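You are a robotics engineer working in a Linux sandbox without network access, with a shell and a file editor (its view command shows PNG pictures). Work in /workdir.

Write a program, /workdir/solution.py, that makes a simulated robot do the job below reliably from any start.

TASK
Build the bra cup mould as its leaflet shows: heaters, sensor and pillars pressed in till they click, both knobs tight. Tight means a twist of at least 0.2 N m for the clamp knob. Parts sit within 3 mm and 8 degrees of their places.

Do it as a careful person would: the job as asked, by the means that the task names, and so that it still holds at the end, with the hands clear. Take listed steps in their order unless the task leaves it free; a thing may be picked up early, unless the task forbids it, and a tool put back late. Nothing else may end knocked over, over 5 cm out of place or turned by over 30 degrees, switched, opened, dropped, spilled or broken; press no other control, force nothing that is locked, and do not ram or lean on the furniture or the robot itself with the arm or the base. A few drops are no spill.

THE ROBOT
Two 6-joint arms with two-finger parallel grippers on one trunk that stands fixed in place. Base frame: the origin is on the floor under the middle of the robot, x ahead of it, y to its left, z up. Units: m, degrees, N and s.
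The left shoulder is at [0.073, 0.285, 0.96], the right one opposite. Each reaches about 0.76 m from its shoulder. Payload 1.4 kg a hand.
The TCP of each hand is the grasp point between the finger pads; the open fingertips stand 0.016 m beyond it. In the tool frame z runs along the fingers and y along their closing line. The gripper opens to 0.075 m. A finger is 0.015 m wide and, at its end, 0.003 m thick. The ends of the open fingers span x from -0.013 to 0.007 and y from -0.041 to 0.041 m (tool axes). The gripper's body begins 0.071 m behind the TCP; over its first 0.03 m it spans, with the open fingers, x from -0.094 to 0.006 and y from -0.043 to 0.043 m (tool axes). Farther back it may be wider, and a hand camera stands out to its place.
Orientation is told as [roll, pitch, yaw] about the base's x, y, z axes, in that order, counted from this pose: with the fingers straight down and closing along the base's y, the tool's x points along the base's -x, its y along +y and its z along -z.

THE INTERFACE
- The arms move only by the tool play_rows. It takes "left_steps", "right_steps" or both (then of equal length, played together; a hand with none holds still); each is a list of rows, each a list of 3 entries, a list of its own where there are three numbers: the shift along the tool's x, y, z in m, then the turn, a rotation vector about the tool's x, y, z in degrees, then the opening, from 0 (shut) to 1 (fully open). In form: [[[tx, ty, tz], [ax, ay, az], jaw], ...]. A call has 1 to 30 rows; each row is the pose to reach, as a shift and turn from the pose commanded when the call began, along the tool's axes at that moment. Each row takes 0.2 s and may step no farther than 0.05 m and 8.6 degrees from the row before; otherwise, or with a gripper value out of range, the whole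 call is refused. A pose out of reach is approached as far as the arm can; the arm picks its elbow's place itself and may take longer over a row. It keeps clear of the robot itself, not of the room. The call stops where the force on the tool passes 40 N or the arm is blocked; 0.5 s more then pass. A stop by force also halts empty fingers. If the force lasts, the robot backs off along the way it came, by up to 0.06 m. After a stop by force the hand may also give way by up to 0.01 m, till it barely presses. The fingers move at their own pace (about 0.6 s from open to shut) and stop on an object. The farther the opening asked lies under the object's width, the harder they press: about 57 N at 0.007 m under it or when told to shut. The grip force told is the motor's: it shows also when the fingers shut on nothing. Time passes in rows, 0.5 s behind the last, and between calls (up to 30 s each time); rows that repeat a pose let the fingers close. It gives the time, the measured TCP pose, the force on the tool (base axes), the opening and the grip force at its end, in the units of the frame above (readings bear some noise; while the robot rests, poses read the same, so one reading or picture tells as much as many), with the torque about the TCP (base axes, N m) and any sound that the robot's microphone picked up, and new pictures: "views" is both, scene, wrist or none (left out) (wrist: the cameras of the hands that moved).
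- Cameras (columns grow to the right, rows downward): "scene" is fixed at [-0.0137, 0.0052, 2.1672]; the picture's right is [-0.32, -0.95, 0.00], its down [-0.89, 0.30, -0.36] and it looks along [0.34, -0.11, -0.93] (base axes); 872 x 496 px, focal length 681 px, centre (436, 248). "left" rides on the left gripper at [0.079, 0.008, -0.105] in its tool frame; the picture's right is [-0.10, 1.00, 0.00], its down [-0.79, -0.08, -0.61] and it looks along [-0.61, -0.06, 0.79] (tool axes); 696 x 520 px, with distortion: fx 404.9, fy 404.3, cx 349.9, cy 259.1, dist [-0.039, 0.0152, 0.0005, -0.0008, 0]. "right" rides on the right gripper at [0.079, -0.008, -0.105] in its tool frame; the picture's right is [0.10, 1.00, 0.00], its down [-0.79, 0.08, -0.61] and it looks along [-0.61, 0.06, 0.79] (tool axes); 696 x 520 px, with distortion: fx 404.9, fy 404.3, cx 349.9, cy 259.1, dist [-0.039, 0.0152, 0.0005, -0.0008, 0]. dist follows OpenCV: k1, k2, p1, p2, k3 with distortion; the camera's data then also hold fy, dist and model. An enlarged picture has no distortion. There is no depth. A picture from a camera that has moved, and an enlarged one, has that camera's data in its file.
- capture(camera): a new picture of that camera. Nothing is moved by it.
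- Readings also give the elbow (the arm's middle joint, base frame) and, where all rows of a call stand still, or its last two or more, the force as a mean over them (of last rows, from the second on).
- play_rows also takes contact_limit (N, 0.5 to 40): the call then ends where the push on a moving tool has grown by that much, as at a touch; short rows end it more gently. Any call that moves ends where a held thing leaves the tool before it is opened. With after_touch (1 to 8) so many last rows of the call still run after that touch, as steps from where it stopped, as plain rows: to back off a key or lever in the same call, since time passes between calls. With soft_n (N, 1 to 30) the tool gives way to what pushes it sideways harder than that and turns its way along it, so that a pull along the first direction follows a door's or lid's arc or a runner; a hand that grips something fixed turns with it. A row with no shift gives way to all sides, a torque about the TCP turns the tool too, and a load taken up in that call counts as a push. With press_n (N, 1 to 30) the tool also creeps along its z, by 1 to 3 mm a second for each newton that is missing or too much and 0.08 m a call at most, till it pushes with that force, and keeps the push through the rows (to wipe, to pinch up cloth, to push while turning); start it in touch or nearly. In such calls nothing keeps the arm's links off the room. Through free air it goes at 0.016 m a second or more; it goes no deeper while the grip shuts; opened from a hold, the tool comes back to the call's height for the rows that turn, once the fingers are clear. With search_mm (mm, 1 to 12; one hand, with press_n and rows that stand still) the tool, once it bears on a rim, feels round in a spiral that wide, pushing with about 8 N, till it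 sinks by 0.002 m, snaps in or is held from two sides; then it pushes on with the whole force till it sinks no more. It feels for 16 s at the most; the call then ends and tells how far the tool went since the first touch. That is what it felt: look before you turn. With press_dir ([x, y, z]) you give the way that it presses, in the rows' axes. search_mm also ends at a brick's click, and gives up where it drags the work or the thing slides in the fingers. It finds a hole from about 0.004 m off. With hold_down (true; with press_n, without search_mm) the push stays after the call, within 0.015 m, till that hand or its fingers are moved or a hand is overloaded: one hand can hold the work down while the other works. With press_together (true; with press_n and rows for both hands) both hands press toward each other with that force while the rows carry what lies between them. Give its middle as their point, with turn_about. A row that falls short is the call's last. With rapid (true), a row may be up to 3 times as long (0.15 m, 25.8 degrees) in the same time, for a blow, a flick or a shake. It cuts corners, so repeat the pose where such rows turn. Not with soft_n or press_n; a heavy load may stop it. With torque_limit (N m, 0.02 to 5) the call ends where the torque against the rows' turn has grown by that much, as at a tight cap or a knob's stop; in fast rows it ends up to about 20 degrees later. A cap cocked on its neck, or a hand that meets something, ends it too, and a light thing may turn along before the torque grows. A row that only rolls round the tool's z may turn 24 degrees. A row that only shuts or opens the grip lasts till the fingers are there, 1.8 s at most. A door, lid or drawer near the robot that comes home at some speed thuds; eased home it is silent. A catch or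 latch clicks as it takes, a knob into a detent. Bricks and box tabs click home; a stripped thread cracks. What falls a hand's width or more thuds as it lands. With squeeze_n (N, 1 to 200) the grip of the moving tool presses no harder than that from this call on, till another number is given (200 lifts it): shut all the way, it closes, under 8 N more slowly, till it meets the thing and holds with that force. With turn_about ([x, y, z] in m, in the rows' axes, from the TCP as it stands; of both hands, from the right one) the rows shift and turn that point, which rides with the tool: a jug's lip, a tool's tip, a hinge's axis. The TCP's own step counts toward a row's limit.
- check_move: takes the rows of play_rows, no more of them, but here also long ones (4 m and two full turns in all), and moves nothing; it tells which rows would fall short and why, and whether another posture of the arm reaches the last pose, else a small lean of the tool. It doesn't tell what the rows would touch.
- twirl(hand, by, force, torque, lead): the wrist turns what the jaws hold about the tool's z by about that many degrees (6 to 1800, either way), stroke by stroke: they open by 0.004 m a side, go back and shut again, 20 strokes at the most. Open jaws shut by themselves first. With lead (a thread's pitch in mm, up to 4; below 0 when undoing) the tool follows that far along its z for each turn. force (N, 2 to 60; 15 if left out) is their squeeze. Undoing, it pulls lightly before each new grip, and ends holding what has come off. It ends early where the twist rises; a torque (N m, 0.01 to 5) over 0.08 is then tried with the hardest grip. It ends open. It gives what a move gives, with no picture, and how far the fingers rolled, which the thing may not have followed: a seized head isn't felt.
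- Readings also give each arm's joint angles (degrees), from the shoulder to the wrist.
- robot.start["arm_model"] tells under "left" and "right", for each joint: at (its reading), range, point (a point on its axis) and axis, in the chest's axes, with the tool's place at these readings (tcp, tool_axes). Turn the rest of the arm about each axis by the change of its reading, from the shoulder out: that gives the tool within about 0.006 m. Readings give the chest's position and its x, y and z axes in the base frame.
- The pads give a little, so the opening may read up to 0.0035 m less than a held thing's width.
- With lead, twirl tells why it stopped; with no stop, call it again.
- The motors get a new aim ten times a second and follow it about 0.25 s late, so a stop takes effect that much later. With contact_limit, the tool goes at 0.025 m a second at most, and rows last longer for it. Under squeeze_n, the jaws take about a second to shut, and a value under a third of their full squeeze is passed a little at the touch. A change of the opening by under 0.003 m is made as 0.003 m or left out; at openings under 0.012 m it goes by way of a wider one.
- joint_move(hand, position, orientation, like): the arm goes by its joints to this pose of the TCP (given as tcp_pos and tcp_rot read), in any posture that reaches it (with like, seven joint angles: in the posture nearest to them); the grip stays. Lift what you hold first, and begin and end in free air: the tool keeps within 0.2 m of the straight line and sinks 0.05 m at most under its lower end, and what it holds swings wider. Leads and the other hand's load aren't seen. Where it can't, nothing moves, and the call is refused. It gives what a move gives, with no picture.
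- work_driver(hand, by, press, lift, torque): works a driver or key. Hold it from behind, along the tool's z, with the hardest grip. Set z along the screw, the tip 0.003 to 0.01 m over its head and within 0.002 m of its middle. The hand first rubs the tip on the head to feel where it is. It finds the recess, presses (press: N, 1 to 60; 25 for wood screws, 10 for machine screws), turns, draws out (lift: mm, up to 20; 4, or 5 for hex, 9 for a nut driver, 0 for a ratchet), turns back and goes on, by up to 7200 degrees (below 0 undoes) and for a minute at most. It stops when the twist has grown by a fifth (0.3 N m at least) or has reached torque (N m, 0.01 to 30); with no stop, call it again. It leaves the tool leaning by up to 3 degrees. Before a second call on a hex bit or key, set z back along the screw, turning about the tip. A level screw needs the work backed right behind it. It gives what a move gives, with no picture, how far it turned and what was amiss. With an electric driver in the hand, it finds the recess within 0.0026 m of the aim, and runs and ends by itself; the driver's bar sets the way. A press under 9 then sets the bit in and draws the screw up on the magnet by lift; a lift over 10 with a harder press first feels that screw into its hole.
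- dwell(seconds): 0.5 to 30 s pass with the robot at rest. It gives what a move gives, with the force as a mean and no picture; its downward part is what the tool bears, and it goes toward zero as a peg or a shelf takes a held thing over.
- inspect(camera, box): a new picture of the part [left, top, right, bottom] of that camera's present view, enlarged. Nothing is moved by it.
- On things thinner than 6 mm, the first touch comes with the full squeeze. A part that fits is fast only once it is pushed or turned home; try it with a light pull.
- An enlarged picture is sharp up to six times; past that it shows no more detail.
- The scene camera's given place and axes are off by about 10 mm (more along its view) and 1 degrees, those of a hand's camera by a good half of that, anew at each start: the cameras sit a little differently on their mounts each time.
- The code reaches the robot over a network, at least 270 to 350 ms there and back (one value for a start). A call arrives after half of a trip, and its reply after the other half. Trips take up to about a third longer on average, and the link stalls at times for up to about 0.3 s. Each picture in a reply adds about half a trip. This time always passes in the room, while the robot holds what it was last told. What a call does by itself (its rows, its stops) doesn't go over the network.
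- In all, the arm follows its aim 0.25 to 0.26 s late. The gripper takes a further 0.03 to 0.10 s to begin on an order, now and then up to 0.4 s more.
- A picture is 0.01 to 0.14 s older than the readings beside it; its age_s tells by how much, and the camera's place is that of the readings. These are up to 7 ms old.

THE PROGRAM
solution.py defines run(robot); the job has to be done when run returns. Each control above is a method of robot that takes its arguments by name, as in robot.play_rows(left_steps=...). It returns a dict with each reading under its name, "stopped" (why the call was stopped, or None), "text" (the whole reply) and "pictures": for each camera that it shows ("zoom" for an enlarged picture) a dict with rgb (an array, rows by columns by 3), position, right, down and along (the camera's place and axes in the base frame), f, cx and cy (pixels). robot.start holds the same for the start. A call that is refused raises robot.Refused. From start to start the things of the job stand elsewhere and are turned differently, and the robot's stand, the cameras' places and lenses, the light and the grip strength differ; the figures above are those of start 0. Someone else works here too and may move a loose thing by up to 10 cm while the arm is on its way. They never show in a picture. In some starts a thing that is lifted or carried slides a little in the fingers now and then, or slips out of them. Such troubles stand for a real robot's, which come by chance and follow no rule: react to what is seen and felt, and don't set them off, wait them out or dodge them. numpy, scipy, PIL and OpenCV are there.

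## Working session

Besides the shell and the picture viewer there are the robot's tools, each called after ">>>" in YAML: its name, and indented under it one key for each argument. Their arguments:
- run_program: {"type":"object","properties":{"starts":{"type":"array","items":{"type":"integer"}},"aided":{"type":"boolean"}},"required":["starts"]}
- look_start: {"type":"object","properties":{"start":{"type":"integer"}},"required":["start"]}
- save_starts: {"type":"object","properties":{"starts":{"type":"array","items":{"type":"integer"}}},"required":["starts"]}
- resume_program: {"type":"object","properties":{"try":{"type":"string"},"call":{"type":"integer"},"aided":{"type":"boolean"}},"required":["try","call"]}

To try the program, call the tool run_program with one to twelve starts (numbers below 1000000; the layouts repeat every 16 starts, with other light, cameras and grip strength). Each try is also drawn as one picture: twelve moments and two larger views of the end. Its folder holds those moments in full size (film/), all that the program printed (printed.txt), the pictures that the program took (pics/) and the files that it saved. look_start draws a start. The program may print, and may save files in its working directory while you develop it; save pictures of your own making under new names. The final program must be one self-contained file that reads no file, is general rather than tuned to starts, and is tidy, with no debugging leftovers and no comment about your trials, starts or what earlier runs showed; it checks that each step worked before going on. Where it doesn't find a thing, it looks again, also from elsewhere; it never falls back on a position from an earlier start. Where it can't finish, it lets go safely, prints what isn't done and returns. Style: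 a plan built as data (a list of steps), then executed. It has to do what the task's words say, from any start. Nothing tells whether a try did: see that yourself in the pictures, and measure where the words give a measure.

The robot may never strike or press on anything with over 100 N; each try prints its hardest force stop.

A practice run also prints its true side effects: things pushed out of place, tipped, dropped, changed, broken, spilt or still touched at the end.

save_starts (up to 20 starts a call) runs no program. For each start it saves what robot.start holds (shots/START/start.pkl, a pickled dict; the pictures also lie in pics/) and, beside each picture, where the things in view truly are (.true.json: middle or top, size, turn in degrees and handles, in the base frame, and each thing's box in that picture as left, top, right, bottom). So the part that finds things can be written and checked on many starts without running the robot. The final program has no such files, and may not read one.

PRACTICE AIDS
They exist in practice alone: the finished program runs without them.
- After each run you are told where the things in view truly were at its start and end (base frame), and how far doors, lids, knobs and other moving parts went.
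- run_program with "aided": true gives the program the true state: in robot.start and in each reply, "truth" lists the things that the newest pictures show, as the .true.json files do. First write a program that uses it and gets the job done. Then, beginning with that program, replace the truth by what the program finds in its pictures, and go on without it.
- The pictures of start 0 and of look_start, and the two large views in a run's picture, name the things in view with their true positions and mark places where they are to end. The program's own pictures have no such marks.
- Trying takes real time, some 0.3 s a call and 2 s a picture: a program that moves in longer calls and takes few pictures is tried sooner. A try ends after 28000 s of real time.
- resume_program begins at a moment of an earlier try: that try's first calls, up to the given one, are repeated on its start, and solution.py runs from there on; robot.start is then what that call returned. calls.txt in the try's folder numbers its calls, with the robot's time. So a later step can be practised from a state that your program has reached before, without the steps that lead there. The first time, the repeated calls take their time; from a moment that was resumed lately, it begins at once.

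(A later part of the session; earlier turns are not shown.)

```bash
cd /workdir; wc -l dev/src/*.py; ls runs | tail -12
```

```text
    24 dev/src/00_head.py
   130 dev/src/10_geometry.py
   328 dev/src/20_picture.py
   272 dev/src/30_arm.py
   192 dev/src/40_models.py
   172 dev/src/45_finding.py
   144 dev/src/50_motion.py
   425 dev/src/60_bench.py
   197 dev/src/70_planning.py
   359 dev/src/80_handling.py
   116 dev/src/82_room.py
    82 dev/src/85_knobs.py
   151 dev/src/90_plan.py
  2592 total
046_start2
046_start4
046_start5
046_start6
047_start1
047_start10
047_start13
047_start3
047_start5
047_start6
047_start7
047_start8
```

```bash
cd /workdir; cat dev/src/80_handling.py
```

```text
# ------------------------------------------------------------------ taking and putting

PECKS = np.array([(0, 0)] * 4 + [(radius * np.cos(2.4 * k), radius * np.sin(2.4 * k))
                                 for k, radius in enumerate(np.linspace(0.6, 2.8, 16))]) * MM


def approach(bench, leg):
    """Look, and plan anew where needed, till a hand stands right before the thing; give the leg."""
    thing, pictures = leg.thing, []
    for _ in range(5):
        arm, tool = leg.arm, thing.pose @ leg.spin @ leg.grasp.pose
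        before = arm.reach(tool @ BACK)
        if pictures:
            bench.travel(arm, [before], leg.grasp.opening)
            pictures.append(bench.look(arm))
        else:
            pictures.append(bench.view(arm, thing, 0.17 + thing.kind.size, like=before))
        if not bench.recheck(thing, pictures):
            thing.lost = True
            raise Trouble(f"the {thing.kind.name} is not where it was")
        tools = thing.pose @ thing.kind.spins @ leg.grasp.pose
        changes = np.linalg.norm(difference(tools, tool) * np.repeat([1, 0.03], 3), axis=1)
        nearest = changes.argmin()
        if changes[nearest] > 6 * MM or not np.isfinite(room_costs(bench, arm, thing, leg.grasp, tools[nearest, None], 0.0, 0.0)[0]):
            leg = plan_carry(bench, [thing], leg.goals)
            if leg is None:
                raise Trouble(f"no grasp takes the {thing.kind.name} to its place")
        else:
            leg.spin = thing.kind.spins[nearest]
            if len(pictures) > 1:
                return leg
    raise Trouble(f"the {thing.kind.name} does not show plainly")


def seize(leg):
    """Close the fingers on a thing that lies before the hand."""
    thing, arm, grasp = leg.thing, leg.arm, leg.grasp
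    tool = thing.pose @ leg.spin @ grasp.pose
    near_table = lowest(arm, arm.solve(tool), hand_balls(arm, grasp.opening)) < TABLE + 3 * MM
    goal = raised(tool, -0.5 * MM * near_table)
    arm.settle(tool @ shift(z=-0.025), 2.5 * MM)
    arm.line(goal, 0.006, learn=not near_table)
    for tolerance in (2 * MM, 4 * MM, 4 * MM):
        if arm.miss(tool) > tolerance:
            arm.line(goal, learn=arm.miss(tool) > 4 * MM)
    off = difference(inverse(arm.tool) @ tool @ inverse(grasp.pose), inverse(grasp.pose))
    log("seize", thing.kind.name, arm.side, "miss", mm(difference(inverse(tool) @ arm.tool, np.eye(4))), "tilt", round(np.arccos(-tool[2, 2]) / DEG))  # dev
    arm.grasp = grasp
    if arm.miss(tool) > 7 * MM:
        thing.lost = True
        raise Trouble(f"the hand does not get to the {thing.kind.name}")
    width = arm.grip(0, squeeze_n=thing.kind.squeeze if grasp.firm else 15)
    if abs(width - grasp.width + 1 * MM) > 3.5 * MM if grasp.firm else width < 4 * MM:
        thing.lost = True
        raise Trouble(f"the fingers missed the {thing.kind.name}")
    arm.held, arm.grasp = thing, replace(grasp, pose=inverse(moved(inverse(grasp.pose), off * [1, 0, 1, 0, 1, 0])), width=width)
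    arm.seized = arm.grasp.pose


def holds(arm):
    return arm.held is not None and arm.width > 0.45 * min(arm.grasp.width, 16 * MM)


def check_hold(arm):
    if not holds(arm):
        raise Trouble(f"the {arm.held.kind.name} has slipped out")


def held_pose(arm):
    return arm.tool @ inverse(arm.grasp.pose)


def held_solids(arm):
    return arm.held.kind.shape.solids.at(held_pose(arm)) if arm.held else Solids()


def lift(bench, arm):
    """Raise the seized thing till it is free; one that sticks is let go again."""
    thing, host, arm.loaded = arm.held, arm.held.host, True
    arm.origin = Place(inverse(host.pose) @ thing.pose, sunk_depth(thing) - 2 * MM, host) if host else Place(thing.pose)
    goal = raised(arm.tool, sunk_depth(thing) + HOVER)
    for count in range(4):
        with contextlib.suppress(Trouble):
            arm.line(goal, 0.006)
        check_hold(arm)
        if goal[2, 3] - arm.tool[2, 3] < 0.6 * HOVER or count > 1 and not host:
            thing.host, thing.placed = None, False
            return
    thing.placed = host is bench.mould
    release(arm, arm.origin)
    raise Trouble(f"the {thing.kind.name} does not come free")


def sight_held(arm, pictures, others, doubt=0):
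    """Correct the held thing's pose in the hand by a picture of the hand's camera and, if there is one, another from aside.

    The thing is taken to have slid in the fingers only where that fits far better, or where there is much doubt.
    """
    kind, tool = arm.held.kind, arm.tool
    (own, *aside), shape = kind.looks(pictures, tool[:3, 3])
    aside = [picture for picture in aside if len(shape.trace(picture, held_pose(arm), others)[0]) > 15]
    start = tool @ inverse(arm.seized if aside else arm.grasp.pose)
    pads = tool @ shift(z=8 * MM) @ rot("y", -34 * DEG)
    slack = ([3, 2, 3], [3, 3, 3]) if not kind.small else ([2, 0.7, 2 if aside else 0.5], [0.5, 1, 0.5])
    leans, depths, rolls = np.arange(-30, 31, 5 if kind is DIE else 3), np.arange(-10, 11, 2), np.arange(-18, 19, 6) if kind is DIE else [0]
    end_on = kind.small and abs(start[:3, 2] @ pads[:3, 2]) > 0.85
    if (end_on or kind is SPRING) and not aside:
        # A coil, or a part seen from its end, shows neither its lean nor its depth.
        slack, leans, depths = ([2, 0.7, 0.05], [0.05] * 3), [0], [0]
    if end_on and kind is not SPRING:
        own.cover(box((-0.03, 0), (-0.03, 0.03), (-0.022, -0.02)).at(pose(start[:3, 3] + kind.length * start[:3, 2], pads[:3, :3])))
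    plays = [0.5 * MM, 0.5 * MM + 0.015 * (start[2, 3] - PLATE_TOP)] if aside else [0.0]

    def fitted(T):
        twists = freedom(*slack, pads[:3, :3])
        twists[:3, 3:] = np.cross(twists[3:, 3:].T, T[:3, 3] - pads[:3, 3]).T
        return fit_outline([own, *aside], shape, T, twists, (3 if kind.small else 6) * MM, others, plays)

    def sought(leans, rolls, count):
        x, y, z = np.multiply(grid(rolls, leans, rolls), DEG)
        poses = pads @ rot("x", x) @ rot("y", y) @ rot("z", z) @ inverse(pads) @ start
        offsets = np.stack(grid(np.arange(-8, 9, 2), [0], depths), 1) * MM @ pads[:3, :3].T
        return max((fitted(T) for _, T in search_outline([own, *aside], shape, poses, offsets, 2 * MM, count)), key=lambda fit: fit.merit)

    fit = fitted(start)
    if aside and (shifted := sought([0], [0], 1)).merit > 1.1 * fit.merit:
        fit = shifted
    if aside or fit.support < 0.65:
        slid, gain = sought(leans, rolls, 5), 1 + (0.05 if not kind.small else 0.25 if aside else 0.5) / (1 + doubt)
        if slid.merit > gain * fit.merit and slid.support > (0.4 if aside else 0.6):
            fit = slid
    log("held", kind.name, round(fit.support, 2), fit.count, mm(difference(inverse(tool) @ fit.pose, inverse(arm.seized))), "aside", len(aside), "endon", int(end_on))  # dev
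    if fit.support > 0.4:
        arm.grasp = replace(arm.grasp, pose=inverse(fit.pose) @ tool)
    return bool(aside)


def lookout(bench, arm, place):
    """A posture over a place; a pin is held a little aside there, so that it does not hide its hole."""
    over = place.tool(arm.grasp, place.depth + HOVER)
    if place.host and arm.held.kind in SNAPS:
        q = arm.solve(over @ shift(y=np.array([-0.014, 0.014])))
        q = q[arm.room(q) > DEG]
        gaps = clearance(arm, q, bench.obstacles(arm), laden_balls(arm, arm.width))
        if np.any(gaps > 5 * MM):
            return q[gaps.argmax()]
    return arm.reach(over)


def take_aim(bench, arm, place):
    """Look at the held thing and at its seat."""
    check_hold(arm)
    note_aim(bench, arm, place)  # dev
    host, pictures = place.host, [bench.look(arm)]
    if host:
        shows = bench.place_host(host, pictures[0], held_solids(arm))
        pictures += bench.watch(arm, host, raised(place.pose, place.depth + 0.015)[:3, 3])
        if not shows and len(pictures) == 1:
            host.lost = True
            raise Trouble(f"the {host.kind.name} is not where it was")
    sight_held(arm, pictures, bench.solids())


def suit(bench, arm, place):
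    """A place spun to suit the hand. Where that can't hold the thing upright there, a little lean is overlooked."""
    kind, grasp = arm.held.kind, arm.grasp
    for lean in np.array([0, 0.5, -0.5, 1, -1]) * kind.lean * DEG:
        held = moved(np.eye(4), np.r_[0, 0, 0, lean * grasp.pose[:3, 1]]) @ grasp.pose
        costs = room_costs(bench, arm, arm.held, grasp, place.pose @ kind.spins @ held, place.depth, 0.0)
        costs[0] -= 1.5
        if np.isfinite(costs.min()):
            log("suit", lean / DEG, costs.argmin()) if lean or costs.argmin() else None  # dev
            arm.grasp = replace(grasp, pose=held)
            return place.spun(kind.spins[costs.argmin()])
    raise Trouble(f"the {kind.name} can not be brought to its place as it is held")


def bring(bench, arm, place):
    """Carry the held thing to just over a place; give that place, spun to suit the hand."""
    place = suit(bench, arm, place)
    for _ in range(4):
        bench.travel(arm, [lookout(bench, arm, place)])
        if arm.grasp.firm:
            take_aim(bench, arm, place)
        place = suit(bench, arm, place)
        if arm.miss(place.tool(arm.grasp, place.depth + HOVER)) < 22 * MM:
            return place
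    raise Trouble(f"the {arm.held.kind.name} does not stay still in the hand")


def height_over(arm, place):
    """How far the held thing still is over its place."""
    return held_pose(arm)[2, 3] - place.pose[2, 3]


def rise(arm, height):
    """Poses that take the tool straight up to a height."""
    way = max(height - arm.tool[2, 3], 0.0)
    return list(between(arm.tool, raised(arm.tool, way), int(way / (5 * MM)) + 1))


def peck(arm, aim, force):
    """Lift the tool off, take it over an aim and dip it a little below that."""
    poses = rise(arm, aim[2, 3] + 8 * MM) + [raised(aim, height * MM) for height in (8, 8, 7, 3, 0, -3, -4)]
    arm.push(poses, np.r_[np.zeros(len(poses) - 2), force / 3, force])


def insert(bench, arm, place):
    """Peck with the held thing round its seat till it goes in, and now and then take aim anew; give the place."""
    drift, rims = np.zeros(3), []
    for count, offset in enumerate(np.c_[PECKS, np.zeros(len(PECKS))]):
        if count in (4, 9, 15):
            arm.push(rise(arm, place.tool(arm.grasp, place.depth + HOVER)[2, 3]), 0)
            place, rims = bring(bench, arm, place), []
        mouth = raised(place.pose, place.depth + np.clip(np.percentile(rims or [0], 70), -3 * MM, 3 * MM))
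        aim = shift(*offset - drift) @ mouth @ arm.grasp.pose
        if not rims:
            arm.line(raised(aim, 15 * MM))
            arm.line(raised(aim, 8 * MM))
        peck(arm, aim, 3)
        if held_pose(arm)[2, 3] < mouth[2, 3] - 2 * MM:
            log("peck", count, ((held_pose(arm) - mouth)[:3, 3] / MM).round(1), "drift", (drift / MM).round(1))  # dev
            arm.push([raised(aim, -depth * MM) for depth in (7, 10, 10)], [4, 7, 8])
        check_hold(arm)
        off = (held_pose(arm) - mouth)[:3, 3]
        log("peck", count, (off / MM).round(1), "drift", (drift / MM).round(1))  # dev
        if "snap" in arm.heard or off[2] < -min(0.55 * place.depth, 4.3 * MM) and lower(arm, place) < 0.45 * place.depth + 2 * MM:
            return place
        rims.append(height_over(arm, place) - place.depth)
        drift = np.clip(drift + (off - offset) * [1, 1, 0] / min(count + 3, 6), -4 * MM, 4 * MM)
    raise Trouble(f"the {arm.held.kind.name} does not find its seat")


def lower(arm, place):
    """Take the held thing straight down into its seat and lean on it there; tell how far over its place it ends."""
    height = max(height_over(arm, place), 0.0) + 1.5 * MM
    poses = between(arm.tool, raised(arm.tool, -height), int(height / (4 * MM)) + 1)
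    arm.push(np.r_[poses, poses[-1:]], 4)
    log("lowered", round(height_over(arm, place) / MM, 1))  # dev
    return height_over(arm, place)


def lay(arm, place):
    """Take the held thing down to the table without leaning on it, for that would set it rolling."""
    arm.line(place.tool(arm.grasp, 8 * MM))
    for _ in range(3):
        arm.line(raised(arm.tool, 0.5 * MM - height_over(arm, place)), 0.004, learn=False)
        if height_over(arm, place) < 2.5 * MM:
            break
    return place


def press(arm, forces):
    """Push down in ever harder pulses till something clicks or the tool slips off; tell whether it clicked."""
    start = arm.tool
    for force in forces:
        if "snap" not in arm.heard and arm.miss(start) < 12 * MM:
            pulse = np.r_[np.linspace(7, force, 4), force, np.linspace(force, 4, 4)]
            arm.push([arm.tool] * len(pulse), pulse)
            log("press", force, arm.heard, arm.reply["stopped"], ((arm.tool - start)[:3, 3] / MM).round(1))  # dev
    return "snap" in arm.heard


def release(arm, place):
    """Leave the held thing at a place: open the fingers and draw the hand back."""
    arm.relax()
    arm.held.pose, arm.held.host = place.pose, place.host
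    arm.held = None
    path = arm.solve(between(arm.tool, arm.tool @ BACK, 7))
    with contextlib.suppress(Trouble):
        arm.follow(np.r_[[arm.joints], path[np.cumprod(arm.room(path) > -0.5 * DEG) > 0]], opening=arm.grasp.opening, squeeze_n=200)


def withdraw(bench, arm):
    """Open a hand that is close to something, and draw it back."""
    if not bench.folded(arm):
        arm.relax()
        arm.grip(max(arm.grasp.opening if arm.grasp else 0.0, arm.opening), squeeze_n=200)
        bench.back_off(arm, arm.opening)


def put(bench, arm, place, for_good=False):
    """Bring the held thing to a place and leave it there; a pin that is to stay is pressed in."""
    thing = arm.held
    place = bring(bench, arm, place)
    arm.heard = ""
    try:
        place = insert(bench, arm, place) if place.host else lay(arm, place)
    except Trouble:
        if "snap" not in arm.heard:
            arm.push(rise(arm, place.tool(arm.grasp, place.depth + HOVER)[2, 3]), 0)
            raise
    if place.host is bench.mould:
        thing.done = thing.kind in SNAPS and press(arm, (18, 24, 28) * for_good)
        thing.placed = for_good or thing.done
    log("put", thing.kind.name, "height", round(height_over(arm, place) / MM, 1), "heard", arm.heard)  # dev
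    release(arm, place)


def carry(bench, leg):
    """Do a first leg, or a better one once the thing shows plainly; tell whether it ended at a goal."""
    leg = approach(bench, leg)
    seize(leg)
    lift(bench, leg.arm)
    put(bench, leg.arm, leg.place, leg.last)
    return leg.last or leg.thing.done


def set_down(bench, arm):
    """Put the held thing down somewhere safe: as it rests, or else just as it is held."""
    thing = arm.held
    sight_held(arm, [bench.look(arm)], bench.solids())
    places = free_places(bench, thing) + [arm.origin] * (arm.origin.host is not bench.mould)
    resting = len(places)
    turned = pose([0, 0, 0], held_pose(arm)[:3, :3])
    drop = -apply(turned @ arm.grasp.pose, laden_balls(arm, arm.grasp.opening)[:, :3])[:, 2].min() + 4 * MM
    spots = np.unique([(place.pose @ shift(z=thing.kind.middle))[:2, 3].round(3) for place in places if not place.host], axis=0)
    places += [Place(shift(*spot, TABLE + drop) @ rot("z", heading * DEG) @ turned, cost=6.0)
               for spot in spots for heading in range(0, 360, 30)]
    tools = np.array([place.pose @ thing.kind.spins @ arm.grasp.pose for place in places])
    costs = reach_costs(arm, tools, np.array([[place.depth] for place in places])).min(1) + [place.cost for place in places]
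    for k in np.argsort(costs + bench.chance.uniform(0, 1, len(costs)))[:np.isfinite(costs).sum()]:
        if np.isfinite(room_costs(bench, arm, thing, arm.grasp, tools[k], places[k].depth).min()):
            put(bench, arm, places[k])
            thing.lost = k >= resting
            return
    raise Trouble(f"there is no room to put the {thing.kind.name} down")


def press_home(bench, thing):
    """Press a pin that stands in its hole with the shut fingertips; tell whether it clicked."""
    top = thing.pose @ shift(z=thing.kind.length)
    options = []
    for arm, lean in itertools.product(bench.arms, range(-30, 51, 10)):
        tips = Grasp(tool_axes(0, lean * DEG) @ shift(-1.5 * MM - 5 * MM * np.sign(lean), 0, -16 * MM), 0.0, 0.0)
        tools = top @ thing.kind.spins @ tips.pose
        costs = room_costs(bench, arm, thing, tips, tools, 5 * MM) + bench.chance.uniform(0, 0.3)
        options.append((costs.min(), arm, tools[costs.argmin()]))
    cost, arm, tool = min(options, key=lambda option: option[0])
    if not np.isfinite(cost):
        raise Trouble(f"no hand gets at the {thing.kind.name} to press it")
    tool = inverse(thing.pose) @ tool
    bench.travel(arm, [arm.reach(raised(thing.pose @ tool, 27 * MM))], 0.0)
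    bench.place_host(bench.mould, bench.look(arm))
    tool, drift, arm.heard = thing.pose @ tool, np.zeros(3), ""
    arm.line(raised(tool, 14 * MM))
    for _ in range(6):
        peck(arm, shift(*-drift) @ raised(tool, 3 * MM), 0)
        off = (arm.tool - tool)[:3, 3]
        log("touch", (off / MM).round(1))  # dev
        if np.linalg.norm(off[:2]) < 2 * MM:
            press(arm, (16, 24, 30, 36))
            break
        drift += 0.4 * off * [1, 1, 0]
    log("pressed", thing.kind.name, arm.heard, mm(difference(arm.tool, tool)))  # dev
    thing.done = "snap" in arm.heard
    arm.relax()
    arm.line(raised(tool, 27 * MM))
    return thing.done
```

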